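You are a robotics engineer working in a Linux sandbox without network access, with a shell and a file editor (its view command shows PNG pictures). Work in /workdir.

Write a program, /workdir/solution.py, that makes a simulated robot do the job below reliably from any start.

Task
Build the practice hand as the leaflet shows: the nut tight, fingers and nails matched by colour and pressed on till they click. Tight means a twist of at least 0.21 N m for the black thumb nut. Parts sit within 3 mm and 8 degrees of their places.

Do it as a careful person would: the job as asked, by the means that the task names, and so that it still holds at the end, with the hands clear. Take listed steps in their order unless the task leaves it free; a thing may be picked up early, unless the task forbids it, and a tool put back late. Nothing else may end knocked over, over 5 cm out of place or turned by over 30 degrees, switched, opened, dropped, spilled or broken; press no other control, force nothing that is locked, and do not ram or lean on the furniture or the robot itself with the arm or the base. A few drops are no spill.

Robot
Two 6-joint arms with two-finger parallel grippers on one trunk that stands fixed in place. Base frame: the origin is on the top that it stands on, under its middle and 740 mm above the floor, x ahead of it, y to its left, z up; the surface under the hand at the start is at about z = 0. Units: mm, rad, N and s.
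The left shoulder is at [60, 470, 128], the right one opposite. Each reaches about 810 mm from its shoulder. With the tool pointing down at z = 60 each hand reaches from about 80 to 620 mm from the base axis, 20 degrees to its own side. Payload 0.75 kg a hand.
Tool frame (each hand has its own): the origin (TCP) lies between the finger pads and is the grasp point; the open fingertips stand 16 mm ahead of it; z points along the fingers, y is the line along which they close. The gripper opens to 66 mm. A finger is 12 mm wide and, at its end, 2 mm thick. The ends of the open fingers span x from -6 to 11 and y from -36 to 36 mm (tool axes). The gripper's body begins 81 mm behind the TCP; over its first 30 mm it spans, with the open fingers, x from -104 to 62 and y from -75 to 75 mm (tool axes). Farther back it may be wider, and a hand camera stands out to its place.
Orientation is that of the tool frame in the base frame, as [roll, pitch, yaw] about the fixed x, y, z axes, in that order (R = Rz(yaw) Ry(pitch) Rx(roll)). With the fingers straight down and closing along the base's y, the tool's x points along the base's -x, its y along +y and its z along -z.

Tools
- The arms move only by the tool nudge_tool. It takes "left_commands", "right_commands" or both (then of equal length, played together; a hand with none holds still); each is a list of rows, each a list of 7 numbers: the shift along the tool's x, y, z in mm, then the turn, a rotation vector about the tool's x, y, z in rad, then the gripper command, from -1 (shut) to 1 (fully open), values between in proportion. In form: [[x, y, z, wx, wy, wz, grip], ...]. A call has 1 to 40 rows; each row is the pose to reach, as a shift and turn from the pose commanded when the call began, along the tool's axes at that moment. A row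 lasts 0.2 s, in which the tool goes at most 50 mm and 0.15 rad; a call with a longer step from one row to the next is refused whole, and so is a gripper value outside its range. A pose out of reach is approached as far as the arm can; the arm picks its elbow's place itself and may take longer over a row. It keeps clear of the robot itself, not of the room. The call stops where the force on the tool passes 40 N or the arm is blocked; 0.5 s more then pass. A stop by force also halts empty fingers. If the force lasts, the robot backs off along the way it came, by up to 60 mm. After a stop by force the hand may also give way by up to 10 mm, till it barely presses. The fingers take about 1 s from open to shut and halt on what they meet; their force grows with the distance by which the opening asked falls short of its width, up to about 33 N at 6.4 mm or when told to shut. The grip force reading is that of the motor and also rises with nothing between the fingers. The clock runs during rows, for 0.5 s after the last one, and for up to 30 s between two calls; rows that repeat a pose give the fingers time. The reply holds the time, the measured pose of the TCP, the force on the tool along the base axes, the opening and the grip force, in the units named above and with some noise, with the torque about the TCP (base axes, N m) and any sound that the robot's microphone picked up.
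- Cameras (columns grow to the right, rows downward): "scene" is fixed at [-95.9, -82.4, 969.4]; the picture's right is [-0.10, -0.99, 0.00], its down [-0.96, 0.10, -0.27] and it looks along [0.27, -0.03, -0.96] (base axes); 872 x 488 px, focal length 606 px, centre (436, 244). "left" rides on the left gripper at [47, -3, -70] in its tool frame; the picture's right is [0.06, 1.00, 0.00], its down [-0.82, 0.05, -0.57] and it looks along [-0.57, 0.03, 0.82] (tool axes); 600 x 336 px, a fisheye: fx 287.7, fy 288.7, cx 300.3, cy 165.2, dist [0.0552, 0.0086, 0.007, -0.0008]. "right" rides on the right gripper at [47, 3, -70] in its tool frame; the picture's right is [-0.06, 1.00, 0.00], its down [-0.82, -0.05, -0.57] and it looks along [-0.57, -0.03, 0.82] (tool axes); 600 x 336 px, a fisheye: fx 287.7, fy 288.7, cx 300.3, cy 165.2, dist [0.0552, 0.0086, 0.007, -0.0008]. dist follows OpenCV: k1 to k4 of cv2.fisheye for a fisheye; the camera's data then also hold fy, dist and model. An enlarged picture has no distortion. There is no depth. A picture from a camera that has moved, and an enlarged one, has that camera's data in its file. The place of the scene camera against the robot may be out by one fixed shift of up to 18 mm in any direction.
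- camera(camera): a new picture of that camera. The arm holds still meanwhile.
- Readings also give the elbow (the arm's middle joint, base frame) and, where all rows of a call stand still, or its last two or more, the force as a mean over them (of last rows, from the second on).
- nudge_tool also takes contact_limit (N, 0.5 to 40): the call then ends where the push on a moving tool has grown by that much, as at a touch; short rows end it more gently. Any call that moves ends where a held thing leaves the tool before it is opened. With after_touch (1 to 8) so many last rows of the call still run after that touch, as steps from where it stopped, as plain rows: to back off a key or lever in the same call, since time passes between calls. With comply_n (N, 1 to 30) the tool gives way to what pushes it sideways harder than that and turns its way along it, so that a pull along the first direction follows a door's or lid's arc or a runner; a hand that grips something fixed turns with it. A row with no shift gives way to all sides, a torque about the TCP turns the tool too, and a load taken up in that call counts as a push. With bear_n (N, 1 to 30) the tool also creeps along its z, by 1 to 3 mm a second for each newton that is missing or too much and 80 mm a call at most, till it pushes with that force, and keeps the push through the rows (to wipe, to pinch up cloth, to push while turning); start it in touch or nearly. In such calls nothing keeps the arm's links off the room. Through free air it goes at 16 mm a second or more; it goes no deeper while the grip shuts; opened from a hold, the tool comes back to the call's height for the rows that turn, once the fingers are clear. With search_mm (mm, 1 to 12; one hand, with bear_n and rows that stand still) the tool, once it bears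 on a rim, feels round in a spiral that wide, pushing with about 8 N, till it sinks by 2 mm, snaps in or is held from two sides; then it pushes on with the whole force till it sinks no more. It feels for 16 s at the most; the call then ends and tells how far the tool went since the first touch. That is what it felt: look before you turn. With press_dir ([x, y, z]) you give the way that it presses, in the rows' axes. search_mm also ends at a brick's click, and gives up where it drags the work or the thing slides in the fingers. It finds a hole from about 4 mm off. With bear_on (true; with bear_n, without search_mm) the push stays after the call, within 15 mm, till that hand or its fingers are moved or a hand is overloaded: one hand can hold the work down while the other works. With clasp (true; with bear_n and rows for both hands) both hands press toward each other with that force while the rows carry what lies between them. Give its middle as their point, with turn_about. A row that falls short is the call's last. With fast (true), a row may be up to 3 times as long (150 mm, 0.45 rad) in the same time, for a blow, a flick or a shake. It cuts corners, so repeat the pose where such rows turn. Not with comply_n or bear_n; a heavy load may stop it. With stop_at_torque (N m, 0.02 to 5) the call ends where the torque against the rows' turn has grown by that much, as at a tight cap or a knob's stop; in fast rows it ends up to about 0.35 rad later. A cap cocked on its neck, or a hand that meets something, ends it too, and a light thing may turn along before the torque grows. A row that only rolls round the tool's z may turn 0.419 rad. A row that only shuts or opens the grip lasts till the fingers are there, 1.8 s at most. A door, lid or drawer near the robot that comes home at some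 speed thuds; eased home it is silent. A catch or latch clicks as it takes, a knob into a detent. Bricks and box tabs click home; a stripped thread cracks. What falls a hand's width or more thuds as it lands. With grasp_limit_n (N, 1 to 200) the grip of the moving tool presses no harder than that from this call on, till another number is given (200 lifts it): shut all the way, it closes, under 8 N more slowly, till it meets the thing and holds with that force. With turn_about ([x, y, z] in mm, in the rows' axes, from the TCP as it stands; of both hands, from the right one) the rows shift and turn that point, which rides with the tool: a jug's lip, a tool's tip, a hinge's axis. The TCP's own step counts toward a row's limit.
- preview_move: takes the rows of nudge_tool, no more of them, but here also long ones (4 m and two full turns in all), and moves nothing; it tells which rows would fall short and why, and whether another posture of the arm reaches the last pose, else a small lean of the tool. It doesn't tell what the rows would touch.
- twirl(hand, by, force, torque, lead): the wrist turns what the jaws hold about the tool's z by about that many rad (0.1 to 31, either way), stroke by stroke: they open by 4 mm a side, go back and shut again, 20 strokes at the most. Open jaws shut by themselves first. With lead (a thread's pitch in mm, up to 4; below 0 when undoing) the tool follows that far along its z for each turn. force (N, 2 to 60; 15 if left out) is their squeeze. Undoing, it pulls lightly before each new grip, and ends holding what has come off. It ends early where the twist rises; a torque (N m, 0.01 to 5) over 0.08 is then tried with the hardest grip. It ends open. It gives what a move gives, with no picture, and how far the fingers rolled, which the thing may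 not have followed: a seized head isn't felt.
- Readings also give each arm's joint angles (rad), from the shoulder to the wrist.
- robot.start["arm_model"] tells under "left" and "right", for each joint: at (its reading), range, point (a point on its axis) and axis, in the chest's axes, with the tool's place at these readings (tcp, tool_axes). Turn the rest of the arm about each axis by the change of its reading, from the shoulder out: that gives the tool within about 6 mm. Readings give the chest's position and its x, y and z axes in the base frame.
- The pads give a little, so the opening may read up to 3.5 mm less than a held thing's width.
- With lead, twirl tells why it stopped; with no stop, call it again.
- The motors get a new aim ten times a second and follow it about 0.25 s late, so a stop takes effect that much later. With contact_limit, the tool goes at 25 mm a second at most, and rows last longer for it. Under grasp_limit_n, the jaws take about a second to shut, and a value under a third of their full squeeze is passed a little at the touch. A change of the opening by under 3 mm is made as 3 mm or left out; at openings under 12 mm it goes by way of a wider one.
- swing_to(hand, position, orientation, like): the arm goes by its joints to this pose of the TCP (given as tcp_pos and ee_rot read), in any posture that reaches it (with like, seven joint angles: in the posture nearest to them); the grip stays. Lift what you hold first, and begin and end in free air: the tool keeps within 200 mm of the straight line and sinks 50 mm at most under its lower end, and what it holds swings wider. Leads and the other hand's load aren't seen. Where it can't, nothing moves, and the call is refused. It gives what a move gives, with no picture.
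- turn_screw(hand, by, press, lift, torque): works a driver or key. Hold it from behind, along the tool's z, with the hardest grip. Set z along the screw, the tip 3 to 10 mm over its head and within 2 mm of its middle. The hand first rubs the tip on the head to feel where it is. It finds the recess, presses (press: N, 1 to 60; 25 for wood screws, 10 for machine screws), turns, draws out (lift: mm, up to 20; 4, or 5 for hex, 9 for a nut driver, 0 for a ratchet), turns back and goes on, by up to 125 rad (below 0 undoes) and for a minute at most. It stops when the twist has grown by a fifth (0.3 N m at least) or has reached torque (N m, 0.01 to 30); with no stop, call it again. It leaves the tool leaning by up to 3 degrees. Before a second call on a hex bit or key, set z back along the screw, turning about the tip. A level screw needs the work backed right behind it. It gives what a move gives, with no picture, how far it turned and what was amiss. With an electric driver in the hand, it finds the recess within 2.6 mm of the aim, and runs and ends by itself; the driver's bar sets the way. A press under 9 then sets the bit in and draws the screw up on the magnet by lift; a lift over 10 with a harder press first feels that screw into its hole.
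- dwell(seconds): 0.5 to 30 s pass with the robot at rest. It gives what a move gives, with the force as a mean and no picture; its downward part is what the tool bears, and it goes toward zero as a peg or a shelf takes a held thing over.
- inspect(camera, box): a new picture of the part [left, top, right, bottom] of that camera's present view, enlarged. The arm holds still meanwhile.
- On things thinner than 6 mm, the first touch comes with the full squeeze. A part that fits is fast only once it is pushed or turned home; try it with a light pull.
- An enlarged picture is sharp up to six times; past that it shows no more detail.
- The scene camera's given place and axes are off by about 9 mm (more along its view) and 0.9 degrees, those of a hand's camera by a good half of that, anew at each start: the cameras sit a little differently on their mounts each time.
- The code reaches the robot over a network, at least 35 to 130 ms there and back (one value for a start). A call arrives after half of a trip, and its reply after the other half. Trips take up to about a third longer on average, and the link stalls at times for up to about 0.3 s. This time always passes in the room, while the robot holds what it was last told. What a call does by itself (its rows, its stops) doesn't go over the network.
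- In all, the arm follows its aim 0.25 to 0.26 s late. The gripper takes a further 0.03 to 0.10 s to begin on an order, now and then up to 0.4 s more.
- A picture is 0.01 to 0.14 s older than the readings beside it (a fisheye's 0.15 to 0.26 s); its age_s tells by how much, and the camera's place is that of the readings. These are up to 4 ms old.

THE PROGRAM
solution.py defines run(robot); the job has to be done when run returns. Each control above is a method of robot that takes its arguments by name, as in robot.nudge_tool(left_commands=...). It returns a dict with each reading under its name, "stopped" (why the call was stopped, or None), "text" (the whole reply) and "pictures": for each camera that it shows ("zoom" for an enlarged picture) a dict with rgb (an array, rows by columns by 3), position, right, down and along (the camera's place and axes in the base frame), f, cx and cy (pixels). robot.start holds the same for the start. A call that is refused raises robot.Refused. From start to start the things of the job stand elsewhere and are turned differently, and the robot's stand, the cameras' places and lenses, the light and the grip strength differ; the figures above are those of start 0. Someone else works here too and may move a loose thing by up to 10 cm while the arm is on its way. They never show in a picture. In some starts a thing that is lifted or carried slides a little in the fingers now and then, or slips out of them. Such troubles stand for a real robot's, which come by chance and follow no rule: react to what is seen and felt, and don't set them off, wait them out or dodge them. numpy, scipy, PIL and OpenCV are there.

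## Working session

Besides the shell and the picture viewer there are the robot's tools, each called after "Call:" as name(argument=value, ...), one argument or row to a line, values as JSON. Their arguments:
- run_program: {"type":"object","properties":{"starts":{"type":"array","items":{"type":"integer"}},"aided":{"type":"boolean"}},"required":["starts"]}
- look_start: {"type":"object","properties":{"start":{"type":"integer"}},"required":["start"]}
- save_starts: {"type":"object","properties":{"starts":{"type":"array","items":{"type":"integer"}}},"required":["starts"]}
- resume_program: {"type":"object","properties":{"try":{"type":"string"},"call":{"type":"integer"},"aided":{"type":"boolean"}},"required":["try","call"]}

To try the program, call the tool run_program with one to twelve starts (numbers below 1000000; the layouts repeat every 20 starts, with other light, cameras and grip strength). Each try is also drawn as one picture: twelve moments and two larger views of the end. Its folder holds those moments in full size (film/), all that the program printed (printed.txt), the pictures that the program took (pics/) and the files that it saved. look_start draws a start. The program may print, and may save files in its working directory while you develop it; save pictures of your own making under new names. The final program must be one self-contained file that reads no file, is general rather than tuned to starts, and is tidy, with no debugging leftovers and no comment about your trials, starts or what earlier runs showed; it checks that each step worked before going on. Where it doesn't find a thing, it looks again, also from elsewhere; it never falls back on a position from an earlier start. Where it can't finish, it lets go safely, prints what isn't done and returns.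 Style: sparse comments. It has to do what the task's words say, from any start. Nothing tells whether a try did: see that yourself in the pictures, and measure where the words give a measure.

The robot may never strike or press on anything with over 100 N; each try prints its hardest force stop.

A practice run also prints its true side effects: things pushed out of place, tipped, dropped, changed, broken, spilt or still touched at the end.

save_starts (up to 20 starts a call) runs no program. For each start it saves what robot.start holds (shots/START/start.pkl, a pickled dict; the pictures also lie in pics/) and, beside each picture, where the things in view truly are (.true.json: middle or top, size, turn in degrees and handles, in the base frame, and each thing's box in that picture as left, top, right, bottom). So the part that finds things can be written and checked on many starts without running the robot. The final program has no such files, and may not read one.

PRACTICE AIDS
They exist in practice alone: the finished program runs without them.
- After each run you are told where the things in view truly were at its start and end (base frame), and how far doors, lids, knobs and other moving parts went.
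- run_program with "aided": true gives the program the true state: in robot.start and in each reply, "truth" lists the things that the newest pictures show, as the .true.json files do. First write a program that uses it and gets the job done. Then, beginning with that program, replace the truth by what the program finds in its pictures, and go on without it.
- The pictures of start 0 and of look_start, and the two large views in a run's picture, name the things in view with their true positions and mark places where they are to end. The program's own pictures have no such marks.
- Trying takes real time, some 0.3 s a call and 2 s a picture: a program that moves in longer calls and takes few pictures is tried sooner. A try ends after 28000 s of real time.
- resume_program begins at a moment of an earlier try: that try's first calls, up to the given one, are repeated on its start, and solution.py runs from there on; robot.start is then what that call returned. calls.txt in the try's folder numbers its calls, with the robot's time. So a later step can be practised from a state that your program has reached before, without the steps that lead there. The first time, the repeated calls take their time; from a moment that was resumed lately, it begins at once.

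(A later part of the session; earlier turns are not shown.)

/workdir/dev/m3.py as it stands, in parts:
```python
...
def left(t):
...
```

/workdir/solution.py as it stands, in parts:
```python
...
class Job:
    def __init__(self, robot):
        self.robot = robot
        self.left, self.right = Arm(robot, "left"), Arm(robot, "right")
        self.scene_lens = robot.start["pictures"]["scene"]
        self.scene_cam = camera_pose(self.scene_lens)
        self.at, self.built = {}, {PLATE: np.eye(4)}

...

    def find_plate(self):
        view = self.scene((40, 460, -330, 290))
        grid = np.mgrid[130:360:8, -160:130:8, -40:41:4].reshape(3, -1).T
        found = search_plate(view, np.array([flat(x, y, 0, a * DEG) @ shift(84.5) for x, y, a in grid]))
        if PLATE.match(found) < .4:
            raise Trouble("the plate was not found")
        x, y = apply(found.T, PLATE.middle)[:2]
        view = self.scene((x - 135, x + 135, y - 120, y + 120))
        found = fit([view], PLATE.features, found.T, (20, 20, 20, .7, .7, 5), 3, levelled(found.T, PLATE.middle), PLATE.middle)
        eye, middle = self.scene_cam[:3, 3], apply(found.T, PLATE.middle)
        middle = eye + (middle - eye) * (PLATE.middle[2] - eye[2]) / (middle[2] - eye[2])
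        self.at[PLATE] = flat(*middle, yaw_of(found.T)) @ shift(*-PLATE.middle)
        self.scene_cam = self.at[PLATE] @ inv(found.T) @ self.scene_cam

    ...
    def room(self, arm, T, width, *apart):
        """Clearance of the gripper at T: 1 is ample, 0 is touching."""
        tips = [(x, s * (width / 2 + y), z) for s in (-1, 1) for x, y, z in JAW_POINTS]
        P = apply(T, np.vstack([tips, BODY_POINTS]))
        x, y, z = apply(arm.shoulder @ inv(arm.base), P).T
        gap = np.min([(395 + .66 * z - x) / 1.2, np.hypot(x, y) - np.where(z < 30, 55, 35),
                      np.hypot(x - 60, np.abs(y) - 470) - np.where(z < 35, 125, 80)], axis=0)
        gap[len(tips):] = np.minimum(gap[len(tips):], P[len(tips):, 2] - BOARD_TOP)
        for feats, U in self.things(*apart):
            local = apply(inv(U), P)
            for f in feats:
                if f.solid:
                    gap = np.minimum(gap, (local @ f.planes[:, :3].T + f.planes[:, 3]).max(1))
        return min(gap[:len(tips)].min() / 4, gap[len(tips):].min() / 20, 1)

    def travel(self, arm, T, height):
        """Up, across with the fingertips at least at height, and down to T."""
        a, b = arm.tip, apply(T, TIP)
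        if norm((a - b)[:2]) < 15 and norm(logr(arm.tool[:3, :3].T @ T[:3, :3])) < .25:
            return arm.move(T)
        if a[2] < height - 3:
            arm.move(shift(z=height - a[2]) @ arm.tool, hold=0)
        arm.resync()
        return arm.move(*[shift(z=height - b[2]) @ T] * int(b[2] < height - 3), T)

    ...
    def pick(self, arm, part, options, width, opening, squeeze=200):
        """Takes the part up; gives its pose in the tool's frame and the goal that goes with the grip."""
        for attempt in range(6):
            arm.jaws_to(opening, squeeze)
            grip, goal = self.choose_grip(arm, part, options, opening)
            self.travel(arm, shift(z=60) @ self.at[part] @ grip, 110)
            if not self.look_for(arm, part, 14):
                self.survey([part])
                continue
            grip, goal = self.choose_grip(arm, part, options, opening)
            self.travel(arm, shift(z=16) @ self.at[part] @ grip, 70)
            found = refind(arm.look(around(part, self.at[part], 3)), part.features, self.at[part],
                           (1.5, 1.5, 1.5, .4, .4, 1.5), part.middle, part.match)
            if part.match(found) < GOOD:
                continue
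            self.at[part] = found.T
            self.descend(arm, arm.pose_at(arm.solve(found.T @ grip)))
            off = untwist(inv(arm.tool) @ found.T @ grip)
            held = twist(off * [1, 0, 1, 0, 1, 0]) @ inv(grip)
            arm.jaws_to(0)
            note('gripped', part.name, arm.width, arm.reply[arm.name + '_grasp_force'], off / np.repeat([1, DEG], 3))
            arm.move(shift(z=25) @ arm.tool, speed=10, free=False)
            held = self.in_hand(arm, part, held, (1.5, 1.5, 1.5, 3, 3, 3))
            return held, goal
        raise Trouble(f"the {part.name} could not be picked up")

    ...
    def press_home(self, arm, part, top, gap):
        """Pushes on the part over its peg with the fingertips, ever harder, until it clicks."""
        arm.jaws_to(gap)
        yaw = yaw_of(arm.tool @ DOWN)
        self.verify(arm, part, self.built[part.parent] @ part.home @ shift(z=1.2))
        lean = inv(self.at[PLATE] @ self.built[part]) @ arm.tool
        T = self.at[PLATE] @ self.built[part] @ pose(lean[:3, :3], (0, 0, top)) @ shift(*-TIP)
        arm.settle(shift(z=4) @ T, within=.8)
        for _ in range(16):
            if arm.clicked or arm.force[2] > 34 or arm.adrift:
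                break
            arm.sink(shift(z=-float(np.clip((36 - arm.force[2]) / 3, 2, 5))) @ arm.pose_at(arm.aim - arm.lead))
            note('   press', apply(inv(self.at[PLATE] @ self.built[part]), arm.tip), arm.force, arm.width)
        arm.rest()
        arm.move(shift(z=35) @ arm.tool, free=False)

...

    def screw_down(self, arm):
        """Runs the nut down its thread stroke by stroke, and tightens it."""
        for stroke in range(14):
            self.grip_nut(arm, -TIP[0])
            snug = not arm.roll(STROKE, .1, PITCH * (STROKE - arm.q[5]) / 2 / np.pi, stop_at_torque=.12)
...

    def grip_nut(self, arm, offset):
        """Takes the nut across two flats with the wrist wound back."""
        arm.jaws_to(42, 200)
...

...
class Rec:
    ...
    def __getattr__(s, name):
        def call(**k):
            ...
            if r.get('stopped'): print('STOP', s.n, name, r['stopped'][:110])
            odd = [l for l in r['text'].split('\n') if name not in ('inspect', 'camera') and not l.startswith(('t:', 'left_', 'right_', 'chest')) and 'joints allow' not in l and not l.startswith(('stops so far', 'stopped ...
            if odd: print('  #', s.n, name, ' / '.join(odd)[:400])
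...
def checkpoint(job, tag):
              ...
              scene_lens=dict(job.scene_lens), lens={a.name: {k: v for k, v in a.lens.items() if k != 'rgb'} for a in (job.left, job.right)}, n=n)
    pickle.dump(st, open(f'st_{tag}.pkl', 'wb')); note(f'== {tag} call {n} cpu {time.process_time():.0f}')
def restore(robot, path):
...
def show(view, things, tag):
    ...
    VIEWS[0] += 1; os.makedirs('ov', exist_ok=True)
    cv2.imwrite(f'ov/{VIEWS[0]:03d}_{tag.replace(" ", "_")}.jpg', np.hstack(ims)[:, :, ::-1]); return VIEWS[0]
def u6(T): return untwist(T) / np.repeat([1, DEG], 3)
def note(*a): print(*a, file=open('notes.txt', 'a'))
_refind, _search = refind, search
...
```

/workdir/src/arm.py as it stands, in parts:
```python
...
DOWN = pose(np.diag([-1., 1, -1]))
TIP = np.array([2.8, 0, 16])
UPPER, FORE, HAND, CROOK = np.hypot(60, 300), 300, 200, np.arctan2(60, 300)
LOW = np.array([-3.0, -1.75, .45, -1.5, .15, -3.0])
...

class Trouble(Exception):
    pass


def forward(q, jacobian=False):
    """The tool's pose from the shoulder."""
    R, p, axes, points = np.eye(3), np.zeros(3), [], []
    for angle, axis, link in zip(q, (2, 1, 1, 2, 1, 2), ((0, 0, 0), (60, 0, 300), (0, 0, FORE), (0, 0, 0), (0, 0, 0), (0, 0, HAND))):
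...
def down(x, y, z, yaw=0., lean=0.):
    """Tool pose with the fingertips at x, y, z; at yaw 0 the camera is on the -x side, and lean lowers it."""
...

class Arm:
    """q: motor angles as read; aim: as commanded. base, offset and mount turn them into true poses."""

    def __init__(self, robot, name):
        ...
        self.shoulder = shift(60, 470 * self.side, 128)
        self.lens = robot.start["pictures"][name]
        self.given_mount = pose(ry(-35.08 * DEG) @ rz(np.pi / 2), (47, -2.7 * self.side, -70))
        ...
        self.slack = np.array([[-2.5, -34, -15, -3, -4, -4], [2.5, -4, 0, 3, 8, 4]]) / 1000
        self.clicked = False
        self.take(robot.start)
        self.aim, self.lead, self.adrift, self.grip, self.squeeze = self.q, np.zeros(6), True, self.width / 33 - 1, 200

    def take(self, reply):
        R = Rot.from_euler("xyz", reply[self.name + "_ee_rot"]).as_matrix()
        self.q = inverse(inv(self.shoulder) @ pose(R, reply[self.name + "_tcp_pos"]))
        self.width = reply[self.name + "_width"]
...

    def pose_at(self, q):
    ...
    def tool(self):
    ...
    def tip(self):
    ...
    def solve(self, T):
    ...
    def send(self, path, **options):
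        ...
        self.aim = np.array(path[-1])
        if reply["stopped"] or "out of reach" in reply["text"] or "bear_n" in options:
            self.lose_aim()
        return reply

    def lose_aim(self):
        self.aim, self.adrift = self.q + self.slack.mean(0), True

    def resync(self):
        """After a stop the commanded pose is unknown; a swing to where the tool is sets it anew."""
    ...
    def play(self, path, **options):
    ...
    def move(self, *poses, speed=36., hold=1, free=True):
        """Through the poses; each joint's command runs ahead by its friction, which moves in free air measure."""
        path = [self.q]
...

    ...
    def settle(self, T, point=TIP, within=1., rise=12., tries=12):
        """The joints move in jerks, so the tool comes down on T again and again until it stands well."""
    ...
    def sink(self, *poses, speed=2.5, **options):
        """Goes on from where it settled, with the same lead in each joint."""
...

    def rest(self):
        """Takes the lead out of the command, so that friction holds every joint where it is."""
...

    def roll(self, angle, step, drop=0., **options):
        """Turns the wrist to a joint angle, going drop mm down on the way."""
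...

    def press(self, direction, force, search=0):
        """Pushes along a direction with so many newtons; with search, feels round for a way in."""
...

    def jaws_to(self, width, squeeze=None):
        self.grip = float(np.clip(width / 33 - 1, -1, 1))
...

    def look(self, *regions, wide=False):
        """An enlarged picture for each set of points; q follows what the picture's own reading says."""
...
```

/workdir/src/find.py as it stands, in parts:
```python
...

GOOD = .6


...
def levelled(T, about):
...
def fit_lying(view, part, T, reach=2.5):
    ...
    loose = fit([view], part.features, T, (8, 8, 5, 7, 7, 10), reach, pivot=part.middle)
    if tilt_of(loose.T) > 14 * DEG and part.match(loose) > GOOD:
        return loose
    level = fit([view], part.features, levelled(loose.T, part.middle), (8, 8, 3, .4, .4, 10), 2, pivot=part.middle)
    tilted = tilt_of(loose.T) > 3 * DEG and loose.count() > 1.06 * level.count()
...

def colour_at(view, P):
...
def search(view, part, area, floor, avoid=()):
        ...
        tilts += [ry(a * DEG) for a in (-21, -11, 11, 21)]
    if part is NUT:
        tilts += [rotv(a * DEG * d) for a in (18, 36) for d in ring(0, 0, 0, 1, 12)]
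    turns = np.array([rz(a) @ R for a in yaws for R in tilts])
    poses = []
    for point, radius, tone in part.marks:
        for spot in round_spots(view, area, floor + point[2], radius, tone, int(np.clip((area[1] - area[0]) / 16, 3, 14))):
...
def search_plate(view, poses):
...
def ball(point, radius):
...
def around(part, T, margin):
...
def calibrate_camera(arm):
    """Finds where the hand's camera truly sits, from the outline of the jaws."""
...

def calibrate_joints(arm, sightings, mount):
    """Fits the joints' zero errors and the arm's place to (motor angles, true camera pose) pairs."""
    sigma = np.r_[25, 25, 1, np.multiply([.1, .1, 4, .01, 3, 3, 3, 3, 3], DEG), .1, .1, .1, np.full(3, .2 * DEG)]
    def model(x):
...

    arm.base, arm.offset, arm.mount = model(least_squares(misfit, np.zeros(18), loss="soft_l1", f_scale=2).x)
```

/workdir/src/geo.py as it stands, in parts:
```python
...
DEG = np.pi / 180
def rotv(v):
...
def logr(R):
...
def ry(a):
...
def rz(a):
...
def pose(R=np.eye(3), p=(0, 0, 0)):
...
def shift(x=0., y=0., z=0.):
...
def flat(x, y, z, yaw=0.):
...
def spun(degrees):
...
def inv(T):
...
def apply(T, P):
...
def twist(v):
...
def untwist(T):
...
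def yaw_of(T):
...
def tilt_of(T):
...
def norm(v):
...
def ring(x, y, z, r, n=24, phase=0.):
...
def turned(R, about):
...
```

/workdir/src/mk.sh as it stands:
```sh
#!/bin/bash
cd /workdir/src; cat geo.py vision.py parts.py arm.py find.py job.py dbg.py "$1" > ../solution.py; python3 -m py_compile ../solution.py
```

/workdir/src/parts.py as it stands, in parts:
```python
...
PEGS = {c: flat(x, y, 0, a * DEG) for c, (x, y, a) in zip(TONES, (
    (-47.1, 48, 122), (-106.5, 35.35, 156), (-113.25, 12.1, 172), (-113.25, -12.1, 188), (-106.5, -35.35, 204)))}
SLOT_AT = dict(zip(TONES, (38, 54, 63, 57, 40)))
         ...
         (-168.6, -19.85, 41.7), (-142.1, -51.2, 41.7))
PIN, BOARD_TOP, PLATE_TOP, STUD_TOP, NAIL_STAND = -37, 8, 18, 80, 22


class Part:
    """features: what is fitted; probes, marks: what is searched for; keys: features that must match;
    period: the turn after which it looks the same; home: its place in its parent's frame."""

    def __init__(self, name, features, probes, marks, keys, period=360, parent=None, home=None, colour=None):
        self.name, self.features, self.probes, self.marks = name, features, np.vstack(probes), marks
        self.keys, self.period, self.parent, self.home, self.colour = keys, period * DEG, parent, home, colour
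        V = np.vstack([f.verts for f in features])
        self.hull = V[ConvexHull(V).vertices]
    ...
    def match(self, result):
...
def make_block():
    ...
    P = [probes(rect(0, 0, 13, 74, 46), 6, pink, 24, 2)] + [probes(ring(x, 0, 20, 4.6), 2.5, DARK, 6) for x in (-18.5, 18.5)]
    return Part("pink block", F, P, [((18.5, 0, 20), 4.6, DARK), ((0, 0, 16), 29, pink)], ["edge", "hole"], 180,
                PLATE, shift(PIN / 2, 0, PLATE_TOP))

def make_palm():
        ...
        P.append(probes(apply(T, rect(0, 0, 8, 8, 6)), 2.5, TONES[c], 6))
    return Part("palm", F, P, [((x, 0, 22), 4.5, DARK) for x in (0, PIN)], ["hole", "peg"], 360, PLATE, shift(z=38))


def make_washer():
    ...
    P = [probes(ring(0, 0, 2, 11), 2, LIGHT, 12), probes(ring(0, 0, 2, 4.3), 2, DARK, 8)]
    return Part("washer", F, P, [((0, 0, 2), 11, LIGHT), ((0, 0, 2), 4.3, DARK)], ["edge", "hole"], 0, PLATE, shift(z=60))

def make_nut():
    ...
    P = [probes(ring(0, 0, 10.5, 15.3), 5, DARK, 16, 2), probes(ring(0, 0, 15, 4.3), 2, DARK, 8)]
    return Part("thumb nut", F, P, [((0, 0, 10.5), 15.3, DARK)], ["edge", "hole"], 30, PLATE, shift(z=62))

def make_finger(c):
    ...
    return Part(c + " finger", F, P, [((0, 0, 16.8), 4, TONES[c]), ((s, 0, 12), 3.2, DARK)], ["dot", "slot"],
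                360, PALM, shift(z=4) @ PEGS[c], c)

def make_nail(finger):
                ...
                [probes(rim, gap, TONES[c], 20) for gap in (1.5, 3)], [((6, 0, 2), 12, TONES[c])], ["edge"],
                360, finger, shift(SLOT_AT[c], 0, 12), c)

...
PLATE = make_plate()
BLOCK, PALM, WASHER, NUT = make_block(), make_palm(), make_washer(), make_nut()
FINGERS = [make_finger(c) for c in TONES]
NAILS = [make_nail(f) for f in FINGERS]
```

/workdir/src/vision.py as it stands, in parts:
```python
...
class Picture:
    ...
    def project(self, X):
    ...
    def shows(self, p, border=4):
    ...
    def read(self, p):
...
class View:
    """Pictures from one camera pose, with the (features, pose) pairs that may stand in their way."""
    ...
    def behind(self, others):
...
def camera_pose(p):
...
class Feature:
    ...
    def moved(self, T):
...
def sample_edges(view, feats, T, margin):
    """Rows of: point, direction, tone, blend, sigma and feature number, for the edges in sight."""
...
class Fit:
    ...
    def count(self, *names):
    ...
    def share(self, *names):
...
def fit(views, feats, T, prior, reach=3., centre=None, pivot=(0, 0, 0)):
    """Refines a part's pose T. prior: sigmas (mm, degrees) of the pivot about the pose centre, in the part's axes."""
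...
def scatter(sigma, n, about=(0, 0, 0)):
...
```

```bash
cd /workdir/src; cp job.py job_old.py; python3 - <<'E'
s=open('arm.py').read()
s=s.replace('''class Trouble(Exception):
    pass
''','''class Trouble(Exception):
    pass


class Slip(Trouble):
    pass
''')
s=s.replace('''TIP = np.array([2.8, 0, 16])
''','''TIP, PAD_END, PAD_HALF = np.array([2.8, 0, 16]), 2.4, 5.5
''')
s=s.replace('''class Arm:
    """q: motor angles as read; aim: as commanded. base, offset and mount turn them into true poses."""
''','''def overhang(lean):
    """How far the pads' lowest corner lies below the fingertips."""
    return PAD_END * np.cos(lean) + PAD_HALF * abs(np.sin(lean))


class Arm:
    """q: motor angles as read; aim: as commanded. base, offset and mount turn them into true poses.
    load is the part in the jaws, and held its pose in the tool's frame."""
''')
s=s.replace('''        self.clicked = False
        self.take(robot.start)''','''        self.clicked, self.load, self.held = False, None, None
        self.take(robot.start)''')
s=s.replace('''        if reply["stopped"] or "out of reach" in reply["text"] or "bear_n" in options:
            self.lose_aim()
        return reply

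    def lose_aim(self):
        self.aim, self.adrift = self.q + self.slack.mean(0), True
''','''        if reply["stopped"] or "out of reach" in reply["text"]:
            self.aim, self.adrift = self.q + self.slack.mean(0), True
        if self.load and (self.width < self.load.width - 6 or "left the tool" in (reply["stopped"] or "")):
            part, self.load = self.load, None
            raise Slip(f"the {part.name} slipped out")
        return reply
''')
a=s.index("    def press(self"); b=s.index("    def jaws_to")
s=s[:a]+s[b:]
s=s.replace('''    def rest(self):''','''    def creep(self, depth):
        return self.sink(shift(z=-depth) @ self.pose_at(self.aim - self.lead))

    def lift(self, height, speed=36.):
        self.move(shift(z=height) @ self.tool, speed=speed, free=False)

    def rest(self):''')
open('arm.py','w').write(s)

s=open('parts.py').read()
s=s.replace('''    period: the turn after which it looks the same; home: its place in its parent's frame."""

    def __init__(self, name, features, probes, marks, keys, period=360, parent=None, home=None, colour=None):
        self.name, self.features, self.probes, self.marks = name, features, np.vstack(probes), marks
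        self.keys, self.period, self.parent, self.home, self.colour = keys, period * DEG, parent, home, colour
''','''    period: the turn after which it looks the same; width: where it is gripped;
    home: its place in its parent's frame; rise: how far over that it first meets stud, peg or slot."""

    def __init__(self, name, features, probes, marks, keys, period=360, width=0, parent=None, home=None, rise=0, colour=None):
        self.name, self.features, self.probes, self.marks = name, features, np.vstack(probes), marks
        self.keys, self.period, self.width, self.opening = keys, period * DEG, width, min(width + 14, 66)
        self.parent, self.home, self.rise, self.colour = parent, home, rise, colour
''')
s=s.replace('''["edge", "hole"], 180,
                PLATE, shift(PIN / 2, 0, PLATE_TOP))''','''["edge", "hole"],
                180, 46, PLATE, shift(PIN / 2, 0, PLATE_TOP), 62)''')
s=s.replace('''["hole", "peg"], 360, PLATE, shift(z=38))''','''["hole", "peg"],
                360, 50, PLATE, shift(z=38), 42)''')
s=s.replace('''["edge", "hole"], 0, PLATE, shift(z=60))''','''["edge", "hole"],
                0, 22, PLATE, shift(z=60), 20)''')
s=s.replace('''["edge", "hole"], 30, PLATE, shift(z=62))''','''["edge", "hole"],
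                30, 29, PLATE, shift(z=NUT_SEAT + THREAD), STUD_TOP - NUT_SEAT - THREAD)''')
s=s.replace('''360, PALM, shift(z=4) @ PEGS[c], c)''','''360, w, PALM, shift(z=4) @ PEGS[c], 6.7, c)''')
s=s.replace('''360, finger, shift(SLOT_AT[c], 0, 12), c)''','''360, 15.8, finger, shift(SLOT_AT[c], 0, 12), 6, c)''')
s=s.replace('''PIN, BOARD_TOP, PLATE_TOP, STUD_TOP, NAIL_STAND = -37, 8, 18, 80, 22
''','''PIN, BOARD_TOP, PLATE_TOP, WASHER_RAIL, NAIL_STAND = -37, 8, 18, 16, 22
STUD_TOP, NUT_SEAT, THREAD, PITCH = 80, 62, 7.5, 1.25
''')
s=s.rstrip()+"\nORDER = [BLOCK, PALM, WASHER, NUT] + FINGERS + NAILS\n\n\n"
open('parts.py','w').write(s)

s=open('find.py').read()
s=s.replace("GOOD = .6\n","GOOD, FAIR = .6, .48\n")
s=s.replace('''    if part is NUT:
        tilts += [rotv(a * DEG * d) for a in (18, 36) for d in ring(0, 0, 0, 1, 12)]
''','''    if part is NUT:
        tilts += [rotv(36 * DEG * d) for d in ring(0, 0, 0, 1, 12)]
    if part in NAILS and floor != NAIL_STAND:
        tilts += [ry(20 * DEG)]
''')
s=s.replace('''    if tilt_of(loose.T) > 14 * DEG and part.match(loose) > GOOD:
        return loose
''','''    if tilt_of(loose.T) > 25 * DEG and part.match(loose) > GOOD:
        return loose
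''')
s=s.replace('''    """Fits the joints' zero errors and the arm's place to (motor angles, true camera pose) pairs."""''',
'''    """Fits the joints' zero errors and the arm's place to (motor angles, true camera pose) pairs; gives the misfit."""''')
s=s.replace('''    arm.base, arm.offset, arm.mount = model(least_squares(misfit, np.zeros(18), loss="soft_l1", f_scale=2).x)
''','''    result = least_squares(misfit, np.zeros(18), loss="soft_l1", f_scale=2)
    arm.base, arm.offset, arm.mount = model(result.x)
    return np.abs(result.fun[:-18]).max()
''')
open('find.py','w').write(s)
E
cat > job.py <<'E'
# ---------------------------------------------------------------- the job

STATIONS = {"right": ((-90, -70, 170, 50, -15), (-110, -170, 110, 90, 0), (-130, -10, 120, -10, -10),
                      (-20, -50, 125, 100, 0), (-170, -90, 130, 30, 0), (-100, -40, 150, -60, -15)),
            "left": ((-90, 100, 170, -60, -15), (-170, 170, 110, -50, 0), (-30, 170, 120, -120, 0),
                     (-60, 50, 130, 0, 20), (-110, 120, 140, -90, 10), (-120, 70, 150, 0, -15))}
PECKS = ((0, 0), (0, 0), (.7, 0), (-.7, 0), (0, .6), (0, -.6), (0, 0), (1.4, 0), (-1.4, 0), (.7, .6), (-.7, -.6), (0, 0))
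STROKE, TIGHT = 2.9, .34
JAW_POINTS = [(x + k * dx, y + k * dy, 16 - 10 * k) for x, dx in ((-2.7, -3.6), (2.8, 0), (8.4, 1.7))
              for y, dy in ((0, 1), (1.6, 4.5)) for k in (0, .5, 1, 2, 3)] + [(x, 42, -32) for x in (-23, 26)]
BODY_POINTS = [(x, s * y, z) for s in (-1, 1) for x, y, z in
               ((-40, 75, -81), (30, 75, -81), (-104, 25, -81), (-104, 25, -125), (-70, 25, -81), (66, 22, -58), (70, 22, -100))]


def floor_of(part):
    return NAIL_STAND if part in NAILS else WASHER_RAIL if part is WASHER else BOARD_TOP


def grips(part, dropped):
    """Ways to hold a part: the tool's pose in its frame, the turn that it gets on its seat, and a cost.
    At a lean of -25 degrees the camera looks straight down on the fingertips."""
    back, steep = np.pi, -25 * DEG
    if part is BLOCK:
        return [(spun(a) @ down(0, 0, 8, back, lean), a, lean - steep) for a in (0, 180) for lean in (steep, 0)]
    if part is PALM:
        return [(down(9, 0, 6, back, lean), 0, lean - steep) for lean in (steep, 0)]
    if part is WASHER:
        grip = down(0, 0, 2, back, -4 * DEG) if dropped else down(0, 0, .3, back, steep)
        return [(spun(a) @ grip, -a, abs(a) / 300) for a in range(-180, 180, 30)]
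    if part is NUT:
        return [(spun(a) @ down(0, 0, 6.5, 0, steep), b - a, 0) for a in range(15, 360, 30) for b in (120, 150, 180)]
    leans = [(a * DEG, side) for a in (-24, -12, 0, 12, 24) for side in (0, back)]
    if part in FINGERS:
        return [(down(12, 0, 8.5, side, lean), 0, .08 * side + .3 * abs(lean)) for lean, side in leans]
    return [(down(5, 0, overhang(lean) - 1.5, side, lean), 0, .08 * (back - side) + .8 * abs(lean + 12 * DEG))
            for lean, side in leans]


class Job:
    """at: where the plate and the loose parts are; built: where the fitted parts are on the plate."""

    def __init__(self, robot):
        self.robot = robot
        self.arms = self.left, self.right = Arm(robot, "left"), Arm(robot, "right")
        self.scene_lens = robot.start["pictures"]["scene"]
        self.scene_cam = camera_pose(self.scene_lens)
        self.at, self.built, self.dropped, self.todo = {}, {PLATE: np.eye(4)}, set(), list(ORDER)

    def build(self):
        while self.todo:
            part = self.todo[0]
            self.put_on(self.right if part.colour else self.left, part)
            if part is NUT:
                self.screw_down(self.right)
            self.todo.remove(part)

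    def get_ready(self):
        for _ in range(3):
            seen = self.find_plate()
            self.scene_cam = self.at[PLATE] @ inv(seen) @ self.scene_cam
            if all(self.calibrate(arm) for arm in self.arms):
                return self.survey(ORDER)
        raise Trouble("the hand cameras could not make out the jaws and the plate")

    def finish(self):
        """Puts back what is still held, and takes both hands clear."""
        for arm in self.arms:
            try:
                if arm.load:
                    place = self.at[arm.load] @ inv(arm.held)
                    self.travel(arm, shift(z=16) @ place, 112)
                    self.descend(arm, place)
                    self.release(arm, arm.load)
            except Slip as slip:
                print(slip)
            arm.jaws_to(max(arm.width + 5, 30))
            self.park(arm)

    # ------------------------------------------------------------ looking

    def scene(self, *areas):
        c, pictures = self.scene_lens, []
        size = np.array(c["rgb"].shape[1::-1])
        for arm in self.arms:
            self.park(arm)
        for x0, x1, y0, y1 in areas:
            X = apply(inv(self.scene_cam), [[x, y, 15] for x in (x0, x1) for y in (y0, y1)])
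            p = np.clip(X[:, :2] / X[:, 2:] * c["f"] + [c["cx"], c["cy"]], 0, size)
            if np.ptp(p, axis=0).min() > 10:
                box = [int(k) for k in (*p.min(0), *p.max(0))]
                pictures.append(Picture(self.robot.inspect(camera="scene", box=box)["pictures"]["zoom"]))
        return View(pictures, self.scene_cam)

    def find_plate(self):
        """Sets the plate where the scene camera's rays meet the board; gives its pose as that camera sees it."""
        grid = np.mgrid[130:360:8, -160:130:8, -40:41:4].reshape(3, -1).T
        poses = np.array([flat(x, y, 0, a * DEG) @ shift(84.5) for x, y, a in grid])
        for margin in (0, 40, 80):
            found = search_plate(self.scene((40 - margin, 460, -330 - margin, 290 + margin)), poses)
            if found.share("edge") > .4:
                break
        else:
            raise Trouble("the plate was not found")
        x, y = apply(found.T, PLATE.middle)[:2]
        seen = fit([self.scene((x - 135, x + 135, y - 120, y + 120))], self.assembly(), found.T,
                   (20, 20, 20, .7, .7, 5), 3, levelled(found.T, PLATE.middle), PLATE.middle).T
        eye, middle = self.scene_cam[:3, 3], apply(seen, PLATE.middle)
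        middle = eye + (middle - eye) * (PLATE.middle[2] - eye[2]) / (middle[2] - eye[2])
        self.at[PLATE] = flat(*middle, yaw_of(seen)) @ shift(*-PLATE.middle)
        return seen

    def calibrate(self, arm):
        """Looks at the plate from several sides to learn where the readings truly put the hand."""
        plate, sightings, mount, misfit = self.at[PLATE], [], None, np.inf
        arm.jaws_to(30)
        for x, y, z, yaw, lean in STATIONS[arm.name]:
            arm.move(plate @ down(x, y, z, yaw * DEG, lean * DEG))
            if mount is None:
                if not calibrate_camera(arm):
                    continue
                mount = arm.mount
            view = arm.look(around(PLATE, plate, 8 if sightings else 45))
            errors = scatter((4, 4, 4, 1, 1, 1), 500) if sightings else scatter((16, 16, 14, 4, 4, 3), 8000)
            found = search_plate(view, view.cam @ errors @ inv(view.cam) @ plate)
            if PLATE.match(found) > GOOD and found.count() > 100:
                sightings.append((arm.q, plate @ inv(found.T) @ view.cam))
                misfit = calibrate_joints(arm, sightings, mount)
            if len(sightings) == 4:
                break
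        self.park(arm)
        return len(sightings) > 2 and misfit < 10

    def survey(self, parts, avoid=()):
        view = self.scene(*[(x, x + 265, y, y + 470) for x in (-30, 205) for y in (-470, -40)])
        for part in parts:
            self.at.pop(part, None)
            self.spot(view, part, (-20, 440, -450, 420), [floor_of(part), BOARD_TOP], avoid, FAIR)

    def spot(self, view, part, area, floors, avoid=(), enough=GOOD):
        """Searches a view for the part, lying at one height after another."""
        fitted = [(apply(self.at[PLATE] @ T, p.middle), 15) for p, T in self.built.items() if p in FINGERS and part in FINGERS]
        best = None
        for k, floor in enumerate(floors):
            if all(abs(floor - other) > 4 for other in floors[:k]):
                found = search(view, part, area, floor, fitted + list(avoid))
                if found and part.match(found) > enough:
                    best, enough = found, part.match(found)
            if best and (enough > .85 or part not in self.dropped):
                break
        if best:
            self.at[part] = best.T
        return bool(best)

    def look_for(self, arm, part):
        """Looks with the hand's camera where the part is thought to be."""
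        margin = 45 if part in self.dropped else 14
        (x, y, _), r = apply(self.at[part], part.middle), part.size + margin
        floors = [self.at[part][2, 3], floor_of(part), BOARD_TOP, 0, PLATE_TOP] + [30, 42, 54, 62] * (part in self.dropped)
        return self.spot(arm.look(around(part, self.at[part], margin)), part, (x - r, x + r, y - r, y + r), floors)

    def locate(self, arm, part, avoid):
        """Looks for a part all over the table: from above, then with the hand's camera."""
        self.survey([part], avoid)
        for x, y in ((x, y * arm.side) for y in (290, 170, 50, -60) for x in (150, 300)):
            if part in self.at:
                return
            self.travel(arm, down(x, y, 150, -arm.side * np.pi / 2, -25 * DEG), 150)
            self.spot(arm.look(ball((x, y, 10), 120)), part, (x - 110, x + 110, y - 90, y + 90),
                      [floor_of(part), BOARD_TOP, PLATE_TOP, 54], avoid)
        if part not in self.at:
            raise Trouble(f"the {part.name} was not found")

    def sight(self, arm, spot, size=22, extra=None):
        """Measures the assembly round a spot of it, and the part in the jaws; extra is one more (part, place) on it."""
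        for _ in range(3):
            plate = self.at[PLATE]
            near = [(arm.load, arm.tool @ arm.held)] if arm.load else [(extra[0], plate @ extra[1])] if extra else []
            view = arm.look(*[around(p, T, 5) for p, T in near], ball(apply(plate, spot), size), wide=True)
            if arm.load:
                self.in_hand(arm, view, 1)
                view, near = view.behind([(arm.load.features, arm.tool @ arm.held)]), []
            for sigma, gap in (((2, 2, 1.5, .4, .4, .6), 1.5), ((7, 7, 2, .4, .4, 3), 4)):
                found = refind(view.behind([(p.features, T) for p, T in near]), self.assembly(), plate, sigma, spot, gap=gap)
                if found.share() > FAIR:
                    self.at[PLATE] = found.T
                    return view
            stand = shift(z=25) @ inv(plate) @ arm.tool
            self.find_plate()
            self.travel(arm, self.at[PLATE] @ stand, 130)
        raise Trouble("the hand on the plate was not recognised")

    def in_hand(self, arm, view, sigma):
        for s in (sigma, 4):
            found = refind(view, arm.load.features, arm.tool @ arm.held, np.repeat([s, 2 * s], 3), apply(inv(arm.held), TIP))
            if found.share() > GOOD:
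                break
        arm.held = inv(arm.tool) @ found.T

    def things(self, *apart):
        loose = [(p.features, T) for p, T in self.at.items() if p not in self.built and p not in apart]
        return loose + [(p.features, self.at[PLATE] @ T) for p, T in self.built.items() if p not in apart]

    def assembly(self):
        return [f.moved(T) for p, T in self.built.items() for f in p.features]

    # ------------------------------------------------------------ moving

    def park(self, arm):
        rest = down(310, 420 * arm.side, 230)
        if norm(arm.tip - apply(rest, TIP)) > 30:
            self.travel(arm, rest, 130)

    def travel(self, arm, T, height):
        """Up, across with the fingertips at least at height, and down to T."""
        a, b = arm.tip, apply(T, TIP)
        if norm((a - b)[:2]) < 15 and norm(logr(arm.tool[:3, :3].T @ T[:3, :3])) < .25:
            return arm.move(T)
        if a[2] < height - 3:
            arm.move(shift(z=height - a[2]) @ arm.tool, hold=0)
        arm.resync()
        return arm.move(*[shift(z=height - b[2]) @ T] * int(b[2] < height - 3), T)

    def descend(self, arm, T):
        """Down on T in ever smaller steps, so as not to pass it; stops at a touch."""
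        arm.settle(shift(z=5) @ T, within=.7)
        free = arm.force[2]
        for _ in range(12):
            height = arm.miss(T)[1]
            if height < .7 or arm.force[2] > free + 6 or not arm.creep(max(.7 * height, 1)):
                break
        arm.rest()

    def room(self, arm, T, width, *apart):
        """Clearance of the gripper at T: 1 is ample, 0 is touching."""
        tips = [(x, s * (width / 2 + y), z) for s in (-1, 1) for x, y, z in JAW_POINTS]
        P = apply(T, np.vstack([tips, BODY_POINTS]))
        x, y, z = apply(arm.shoulder @ inv(arm.base), P).T
        leaflet, pole, bases = (395 + .66 * z - x) / 1.2, np.hypot(x, y), np.hypot(x - 60, np.abs(y) - 470)
        gap = np.min([leaflet, pole - np.where(z < 30, 55, 35), bases - np.where(z < 35, 125, 80)], axis=0)
        gap[len(tips):] = np.minimum(gap[len(tips):], P[len(tips):, 2] - BOARD_TOP)
        for feats, U in self.things(*apart):
            local = apply(inv(U), P)
            for f in feats:
                if f.solid:
                    gap = np.minimum(gap, (local @ f.planes[:, :3].T + f.planes[:, 3]).max(1))
        return min(gap[:len(tips)].min() / 4, gap[len(tips):].min() / 20, 1)

    # ------------------------------------------------------------ picking up

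    def choose_grip(self, arm, part):
        """The grip with the most reach and room at both ends; gives it, and the turn on the seat."""
        def worth(way):
            grip, turn, cost = way
            T, goal = self.at[part] @ grip, self.at[PLATE] @ self.home(part, turn) @ grip
            reach = min(arm.margin(T, .22), arm.margin(shift(z=60) @ T, .22), arm.margin(goal),
                        arm.margin(shift(z=max(35, part.rise + 15)) @ goal))
            room = min(self.room(arm, T, part.opening, part), self.room(arm, goal, part.opening, *self.at) + .5)
            return min(reach / .12, room) - cost - .3 * tilt_of(T @ DOWN)
        return max(grips(part, part in self.dropped), key=worth)[:2]

    def pick(self, arm, part):
        """Takes the part up; gives the turn that it is to get on its seat."""
        empty = []
        for _ in range(8):
            if part not in self.at:
                self.locate(arm, part, empty)
            arm.jaws_to(part.opening, 15 if part is WASHER else 200)
            self.travel(arm, shift(z=60) @ self.at[part] @ self.choose_grip(arm, part)[0], 110)
            if not self.look_for(arm, part):
                empty = empty[-2:] + [(apply(self.at.pop(part), part.middle), 6)]
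                continue
            grip, turn = self.choose_grip(arm, part)
            self.travel(arm, shift(z=16) @ self.at[part] @ grip, self.at[part][2, 3] + 60)
            found = refind(arm.look(around(part, self.at[part], 3)), part.features, self.at[part],
                           (1.5, 1.5, 1.5, .4, .4, 1.5), part.middle, part.match)
            if part.match(found) < GOOD:
                continue
            self.at[part] = found.T
            self.descend(arm, arm.pose_at(arm.solve(found.T @ grip)))
            arm.jaws_to(0)
            if not -4.5 < arm.width - part.width < 2.5:
                self.release(arm, part, part.opening)
                continue
            arm.load, arm.held = part, twist(untwist(inv(arm.tool) @ found.T @ grip) * [1, 0, 1, 0, 1, 0]) @ inv(grip)
            arm.lift(25, 10)
            self.in_hand(arm, arm.look(around(part, arm.tool @ arm.held, 4)), 1.5)
            return turn
        raise Trouble(f"the {part.name} could not be picked up")

    def release(self, arm, part, opening=None):
        arm.load = None
        arm.jaws_to(opening or part.width + (4.5 if part.colour else 12))
        arm.lift(28 if part.colour else max(35, STUD_TOP + 20 - arm.tip[2]))

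    # ------------------------------------------------------------ putting on

    def home(self, part, turn=0):
        return self.built[part.parent] @ part.home @ spun(turn)

    def put_on(self, arm, part):
        self.park(self.left if arm is self.right else self.right)
        for _ in range(6):
            arm.clicked, turn = False, 0
            try:
                turn = self.pick(arm, part)
                if part.colour:
                    self.measure_parent(arm, part)
                self.insert(arm, part, self.home(part, turn))
                arm.rest()
            except Slip:
                pass
            T, placed = arm.tool @ arm.held, arm.load or arm.clicked
            self.release(arm, part)
            if placed and self.secure(arm, part, self.home(part, turn)):
                return
            self.dropped.add(part)
            self.at[part] = levelled(T, part.middle) if placed else flat(*T[:2, 3], BOARD_TOP, yaw_of(T))
        raise Trouble(f"the {part.name} could not be fitted")

    def measure_parent(self, arm, part):
        """Measures the peg or slot from beside it, where the held part leaves it in sight."""
        parent = part.parent
        self.travel(arm, self.at[PLATE] @ self.home(part) @ shift(18, 0, 22) @ inv(arm.held), 100)
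        view = self.sight(arm, self.home(part)[:3, 3])
        found = refind(view.behind(self.things(parent, part)), parent.features, self.at[PLATE] @ self.built[parent],
                       (.7, .7, .3, .3, .3, .5), part.home[:3, 3])
        if found.share() > FAIR:
            self.built[parent] = inv(self.at[PLATE]) @ found.T

    def insert(self, arm, part, home):
        """Lines the part up and lowers it; where it catches, it is lifted and tried a little aside."""
        mouth = home[:3, 3] if part.colour else np.array([0, 0, STUD_TOP])
        height, drift = part.rise, np.zeros(3)
        until = 4 if part is WASHER else 2
        for peck in PECKS:
            aim = home @ shift(*peck)
            for clear, within in ((10, None), (3.5, 1), (3.5, .45)):
                seat = self.at[PLATE] @ aim @ inv(arm.held)
                point = apply(arm.held @ inv(home), (*mouth[:2], home[2, 3]))
                hover = shift(*-drift[:2], height + clear) @ seat
                if within:
                    arm.settle(hover, point, within)
                else:
                    self.travel(arm, hover, 112)
                if within != .45:
                    self.sight(arm, mouth)
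            miss = self.lower(arm, seat, point, -drift[:2], until)
            if miss[2] < until + 2.2 or arm.clicked:
                return
            height, drift = min(miss[2], part.rise), np.clip(drift + .6 * miss, -1, 1)
        raise Trouble(f"the {part.name} would not go on")

    def lower(self, arm, seat, point, trim, until):
        """Down toward the seat with a light push, wriggling where it catches on the stud; gives what is left."""
        stalls, last, rise = 0, np.inf, arm.load.rise
        while True:
            miss = apply(arm.tool, point) - apply(seat, point)
            stalls = stalls + 1 if miss[2] > last - 1.5 else 0
            if miss[2] < until + 2.2 * bool(stalls) or stalls > 4 * (miss[2] < rise - 3) or arm.adrift:
                return miss
            trim, last = np.clip(trim - .5 * miss[:2], -3, 3), miss[2]
            T = shift(*trim, miss[2] - (7 if miss[2] > rise - 3 else 14 if stalls else 10)) @ seat
            wriggle = [turned(rz(1.5 * DEG * d[0]), apply(T, point)) @ shift(*d) @ T
                       for d in ring(0, 0, 0, min(stalls, 3), 6, stalls)] if stalls > 1 else []
            arm.sink(T, *wriggle, T)

    def secure(self, arm, part, home):
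        """Presses a finger or nail home, and tells whether the part now sits as it should."""
        for force in (33, 38, 44):
            if not part.colour or arm.clicked:
                break
            off = self.offset(arm, part, home @ shift(z=1.4))
            if off is None or norm(off[:2]) > 3:
                return False
            self.press(arm, part, home @ shift(z=1.4), force)
        off = self.offset(arm, part, home)
        if part.colour:
            sits = arm.clicked
        else:
            sits = off is not None and norm(off[:2]) < 2 and off[2] < 2.5 and norm(off[3:5]) < 5 * DEG
        if sits:
            self.built[part] = home if off is None else home @ flat(*off[:2], 0, off[5])
        return sits

    def offset(self, arm, part, place):
        """How the part lies against a place on the plate, or None where it is not seen there."""
        view = self.sight(arm, apply(place, part.middle), 70, (part, place))
        T = self.at[PLATE] @ place
        found = refind(view.behind(self.things(part)), part.features, T, (1, 1, 2, 2, 2, 2), part.middle)
        return untwist(inv(T) @ found.T) if found.share() > FAIR else None

    def press(self, arm, part, place, force):
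        """Pushes on the part over its peg with the fingertips, ever harder, until it clicks."""
        R = (inv(self.at[PLATE] @ place) @ arm.tool)[:3, :3]
        corner = TIP + [np.clip(-40 * R[2, 0], -PAD_HALF, PAD_HALF), 0, PAD_END]
        T = self.at[PLATE] @ place @ pose(R, (0, 0, 14.5 if part in FINGERS else 5)) @ shift(*-corner)
        arm.jaws_to(0 if part in FINGERS else 4)
        arm.settle(shift(z=5) @ T, corner, .8)
        for _ in range(20):
            if arm.clicked or arm.force[2] > force or arm.miss(T, corner)[1] < -4:
                break
            if not arm.creep(float(np.clip((force + 2 - arm.force[2]) / 3, 2, 5))):
                break
        arm.rest()
        arm.lift(32)
        arm.jaws_to(part.width + 5)

    # ------------------------------------------------------------ the nut

    def screw_down(self, arm):
        """Runs the nut down its thread stroke by stroke, and tightens it."""
        self.park(self.left)
        arm.jaws_to(NUT.opening, 200)
        self.travel(arm, self.at[PLATE] @ NUT.home @ down(0, 0, 30, 200 * DEG), 120)
        self.sight(arm, (0, 0, STUD_TOP), 70)
        friction = []
        for _ in range(16):
            self.grip_nut(arm, -TIP[0] - .5)
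            if arm.roll(STROKE, .1, PITCH * (STROKE - arm.q[5]) / 2 / np.pi, stop_at_torque=.12):
                friction.append(arm.torque[2])
                continue
            self.grip_nut(arm, -.7)
            if self.built[NUT][2, 3] < NUT_SEAT + 2.5 and self.tighten(arm, np.clip(np.median(friction or [.1]), .03, .2)):
                return self.release(arm, NUT)
        self.release(arm, NUT)
        raise Trouble("the thumb nut did not come tight")

    def grip_nut(self, arm, offset):
        """Takes the nut across two flats with the wrist wound back."""
        for _ in range(4):
            arm.jaws_to(NUT.opening)
            arm.resync()
            arm.roll(-STROKE, .4)
            nut = self.at[PLATE] @ self.built[NUT]
            found = refind(arm.look(around(NUT, nut, 5)), NUT.features, nut, (2, 2, 1.5, .5, .5, 12), NUT.middle)
            if found.share() < FAIR:
                arm.lift(max(STUD_TOP + 20 - arm.tip[2], 3))
                self.sight(arm, (0, 0, STUD_TOP), 70)
                continue
            nut = levelled(found.T, NUT.middle)
            self.at[PLATE] = shift(*(nut - self.at[PLATE])[:2, 3]) @ self.at[PLATE]
            self.built[NUT] = inv(self.at[PLATE]) @ nut
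            turns = [arm.solve(nut @ spun(a) @ down(offset, 0, 7.5)) for a in range(15, 360, 30)]
            T = arm.pose_at(min(turns, key=lambda q: abs(q[5] + STROKE - .17)))
            side, height = arm.miss(T)
            if side > .9 or abs(height) > 2:
                arm.settle(T, within=.6)
                arm.rest()
            else:
                arm.roll(arm.solve(T)[5], .1)
            arm.jaws_to(0)
            if abs(arm.width - NUT.width) < 3.5:
                return
        raise Trouble("the thumb nut could not be gripped on its stud")

    def tighten(self, arm, friction):
        """Twists on in small steps; tells whether the twist, less the wrist's own friction, got well past the mark."""
        twists = [0.]
        while len(twists) < 26 and np.mean(twists[-2:]) < TIGHT:
            arm.play([arm.aim + [0, 0, 0, 0, 0, .025]] * 3)
            twists.append(arm.torque[2] - friction)
        arm.roll(arm.q[5], .1)
        return np.convolve(twists, [.5, .5]).max() > TIGHT - .07


def run(robot):
    job = Job(robot)
    try:
        job.get_ready()
        job.build()
        print("The practice hand is built.")
    except Exception as trouble:
        print(f"Stopped: {trouble}. Not done: {', '.join(part.name for part in job.todo)}.")
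    job.finish()
E
cat > dbg.py <<'E'


import pickle, time, os, traceback
class Rec:
    def __init__(s, robot):
        s.r, s.start, s.Refused, s.log, s.n = robot, robot.start, robot.Refused, [], 0
        s.log.append(('start', {}, {k: v for k, v in robot.start.items() if k != 'pictures'}))
        s.log[0][2]['pictures'] = {k: {a: b for a, b in p.items() if a != 'rgb'} for k, p in robot.start['pictures'].items()}
        s.pics = 0; REC[:] = [s]
    def __getattr__(s, name):
        def call(**k):
            s.n += 1
            try: r = getattr(s.r, name)(**k)
            except s.Refused as e:
                note('REFUSED', s.n, name, str(e)[:200]); s.log.append((name, k, str(e))); raise
            o = {a: b for a, b in r.items() if a != 'pictures'}
            if r.get('pictures'):
                s.pics += 1
                o['pictures'] = {a: dict({c: d for c, d in p.items() if c != 'rgb'}, n=s.pics) for a, p in r['pictures'].items()}
            s.log.append((name, k, o))
            if r.get('stopped'): note('STOP', s.n, name, r['stopped'][:110])
            odd = [l for l in r['text'].split('\n') if name not in ('inspect', 'camera') and not l.startswith(('t:', 'left_', 'right_', 'chest')) and 'joints allow' not in l and not l.startswith(('stops so far', 'stopped in row'))]
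            if odd: note('  #', s.n, name, ' / '.join(odd)[:400])
            return r
        return call
    def save(s): pickle.dump(s.log, open('log.pkl', 'wb'))
REC = []
np.set_printoptions(precision=2, suppress=True, linewidth=200, legacy='1.25')
ALL = [PLATE] + ORDER; BY = {p.name: p for p in ALL}
def checkpoint(job, tag):
    n = job.robot.n + getattr(job, 'n0', 0)
    st = dict(arms={a.name: {k: v for k, v in vars(a).items() if k not in ('robot', 'lens', 'reply', 'load')} for a in job.arms},
              load={a.name: a.load and a.load.name for a in job.arms}, todo=[p.name for p in job.todo], dropped=[p.name for p in job.dropped],
              scene_cam=job.scene_cam, at={p.name: T for p, T in job.at.items()}, built={p.name: T for p, T in job.built.items()},
              scene_lens=dict(job.scene_lens), lens={a.name: {k: v for k, v in a.lens.items() if k != 'rgb'} for a in job.arms}, n=n)
    st['scene_lens']['rgb'] = st['scene_lens']['rgb'][:, :, :0]
    pickle.dump(st, open(f'st_{tag}.pkl', 'wb')); note(f'== {tag} call {n} cpu {time.process_time():.0f}')
def restore(robot, path):
    st = pickle.load(open(path, 'rb'))
    robot.start = dict(robot.start, pictures=dict(st['lens'], scene=st['scene_lens']))
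    for a in st['arms']:
        if a + '_tcp_pos' not in robot.start:
            robot.start.update({k: v for k, v in robot.r.dwell(seconds=.5).items() if k != 'pictures'}); robot.n += 1
    job = Job(robot); job.n0 = st['n']; job.scene_cam = st['scene_cam']
    for a in job.arms: vars(a).update(st['arms'][a.name]); a.load = BY.get(st.get('load', {}).get(a.name))
    job.at = {BY[k]: v for k, v in st['at'].items()}; job.built = {BY[k]: v for k, v in st['built'].items()}
    job.todo = [BY[k] for k in st['todo']] if 'todo' in st else [p for p in ORDER if p not in job.built]
    job.dropped = {BY[k] for k in st.get('dropped', ())}
    return job
VIEWS = [0]
def show(view, things, tag):
    ims = []
    for pic in view.pictures[:3]:
        im = np.ascontiguousarray(np.clip(np.exp(pic.log) - 12, 0, 255).astype(np.uint8))
        for feats, T in things:
            S = sample_edges(view, feats, T, .4); p = pic.project(apply(inv(view.cam) @ T, S[:, :3]))
            for q in p[pic.shows(p, 0)]: cv2.circle(im, (int(q[0] * 16), int(q[1] * 16)), 16, (0, 255, 255), -1, cv2.LINE_AA, 4)
        ims.append(im)
    VIEWS[0] += 1; os.makedirs('ov', exist_ok=True)
    cv2.imwrite(f'ov/{VIEWS[0]:03d}_{tag.replace(" ", "_")}.jpg', np.hstack(ims)[:, :, ::-1], [1, 80]); return VIEWS[0]
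def u6(T): return untwist(T) / np.repeat([1, DEG], 3)
def note(*a): print(*a, file=open('notes.txt', 'a'))
_refind, _search = refind, search
def refind(view, feats, T, sigma, pivot=(0, 0, 0), *a, **k):
    r = _refind(view, feats, T, sigma, pivot, *a, **k)
    name = next((p.name for p in ALL if p.features is feats), 'asm'); n = show(view, [(feats, r.T)], name)
    note(f'  ov{n} {name} {r.share():.2f} d', u6(inv(T @ shift(*pivot)) @ r.T @ shift(*pivot)), ' '.join(f'{x} {r.count(x)}/{(r.names == x).sum()}' for x in dict.fromkeys(r.names)))
    return r
def search(view, part, area, floor, *a, **k):
    r = _search(view, part, area, floor, *a, **k)
    n = show(view, [(part.features, r.T)] if r else [], part.name) if view.pictures[0].size[0] == 600 else '-'
    col = r and part in FINGERS and colour_at(view, apply(r.T, ring(0, 0, 16.8, 2, 8)))
    note(f'  ov{n} search {part.name} floor {floor:.0f}', r and (apply(r.T, part.middle), round(yaw_of(r.T) / DEG, 1), round(tilt_of(r.T) / DEG, 1), round(part.match(r), 2), col))
    return r
def spy(cls, name, after, before=None):
    f = getattr(cls, name) if cls else globals()[name]
    def g(*a, **k):
        n = REC[0].n
        if before: before(*a, **k)
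        try: r = f(*a, **k)
        except Exception as e:
            if name in ('pick', 'insert', 'measure_parent', 'get_ready', 'build'): note('EXC', name, repr(e), 'call', REC[0].n, 'tips', [x.tip for x in a[0].arms])
            if name in ('get_ready', 'build') and not isinstance(e, Trouble): print(traceback.format_exc()[-900:])
            raise
        if after: after(r, REC[0].n - n, *a, **k)
        return r
    setattr(cls, name, g) if cls else globals().update({name: g})
spy(Arm, 'settle', lambda ok, n, s, T, point=TIP, *a, **k: note('  settle', ok, n, np.array(s.miss(T, point)), logr(s.tool[:3, :3] @ T[:3, :3].T) / DEG, (s.slack * 1000).round().astype(int).tolist()))
spy(Arm, 'sink', lambda ok, n, s, *a, **k: note('    sink', s.tip, s.force, s.width))
spy(Job, 'lower', lambda r, n, s, arm, *a: note('  lower', r, arm.force))
spy(Job, 'pick', lambda r, n, s, arm, part: note('picked', part.name, 'width', arm.width, 'tip in part', apply(inv(arm.held), TIP), 'tilt', round(tilt_of(DOWN @ arm.held) / DEG, 1), 'camera x', round(inv(arm.held)[0, 0], 2)))
spy(Job, 'descend', lambda r, n, s, arm, T: note('  descend', np.array(arm.miss(T))))
spy(Job, 'offset', lambda r, n, s, arm, part, *a: note('offset', part.name, r is not None and r / np.repeat([1, DEG], 3), 'clicked', arm.clicked))
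spy(Job, 'press', lambda r, n, s, arm, part, place, f: note('pressed', part.name, arm.clicked, 'place z', round((s.at[PLATE] @ place)[2, 3], 1)))
spy(Job, 'grip_nut', lambda r, n, s, arm, o: note('  nut', u6(s.built[NUT])[2:5], arm.width, s.at[PLATE][:2, 3]))
spy(Job, 'tighten', lambda r, n, s, arm, f: note('tighten', r, 'friction', f, np.array([l[2]['right_torque'][2] for l in REC[0].log[-n:]])))
spy(Job, 'put_on', None, lambda s, arm, part: checkpoint(s, part.name.replace(' ', '_')))
spy(Job, 'screw_down', None, lambda s, arm: checkpoint(s, 'screw'))
spy(Job, 'finish', None, lambda s: checkpoint(s, 'end'))
spy(Job, 'find_plate', lambda r, n, s: note('plate', u6(s.at[PLATE])))
spy(None, 'calibrate_joints', lambda r, n, arm, *a: note('  calibrated', arm.name, round(r, 1), arm.offset / DEG, arm.mount[:3, 3]))
for _n in ('insert', 'measure_parent', 'get_ready', 'build'): spy(Job, _n, None)
_run = run
def run(robot):
    robot = Rec(robot)
    try: globals().get('test', _run)(robot)
    finally: robot.save()
E
echo > t_none.py
cat > final.sh <<'E'
#!/bin/bash
cd /workdir/src; cat geo.py vision.py parts.py arm.py find.py job.py > ../solution.py; python3 -m py_compile ../solution.py
E
chmod +x final.sh
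cat > t_nail.py <<'E'
def test(robot):
    job = restore(robot, '/workdir/runs/031_start9/st_green.pkl')
    job.todo = [NAILS[1], NAILS[0]]
    job.build()
E
./mk.sh t_nail.py; python3 -c "import numpy; print(numpy.__version__)"; python3 -c "exec(open('/workdir/solution.py').read())"
```

```text
2.3.5
```

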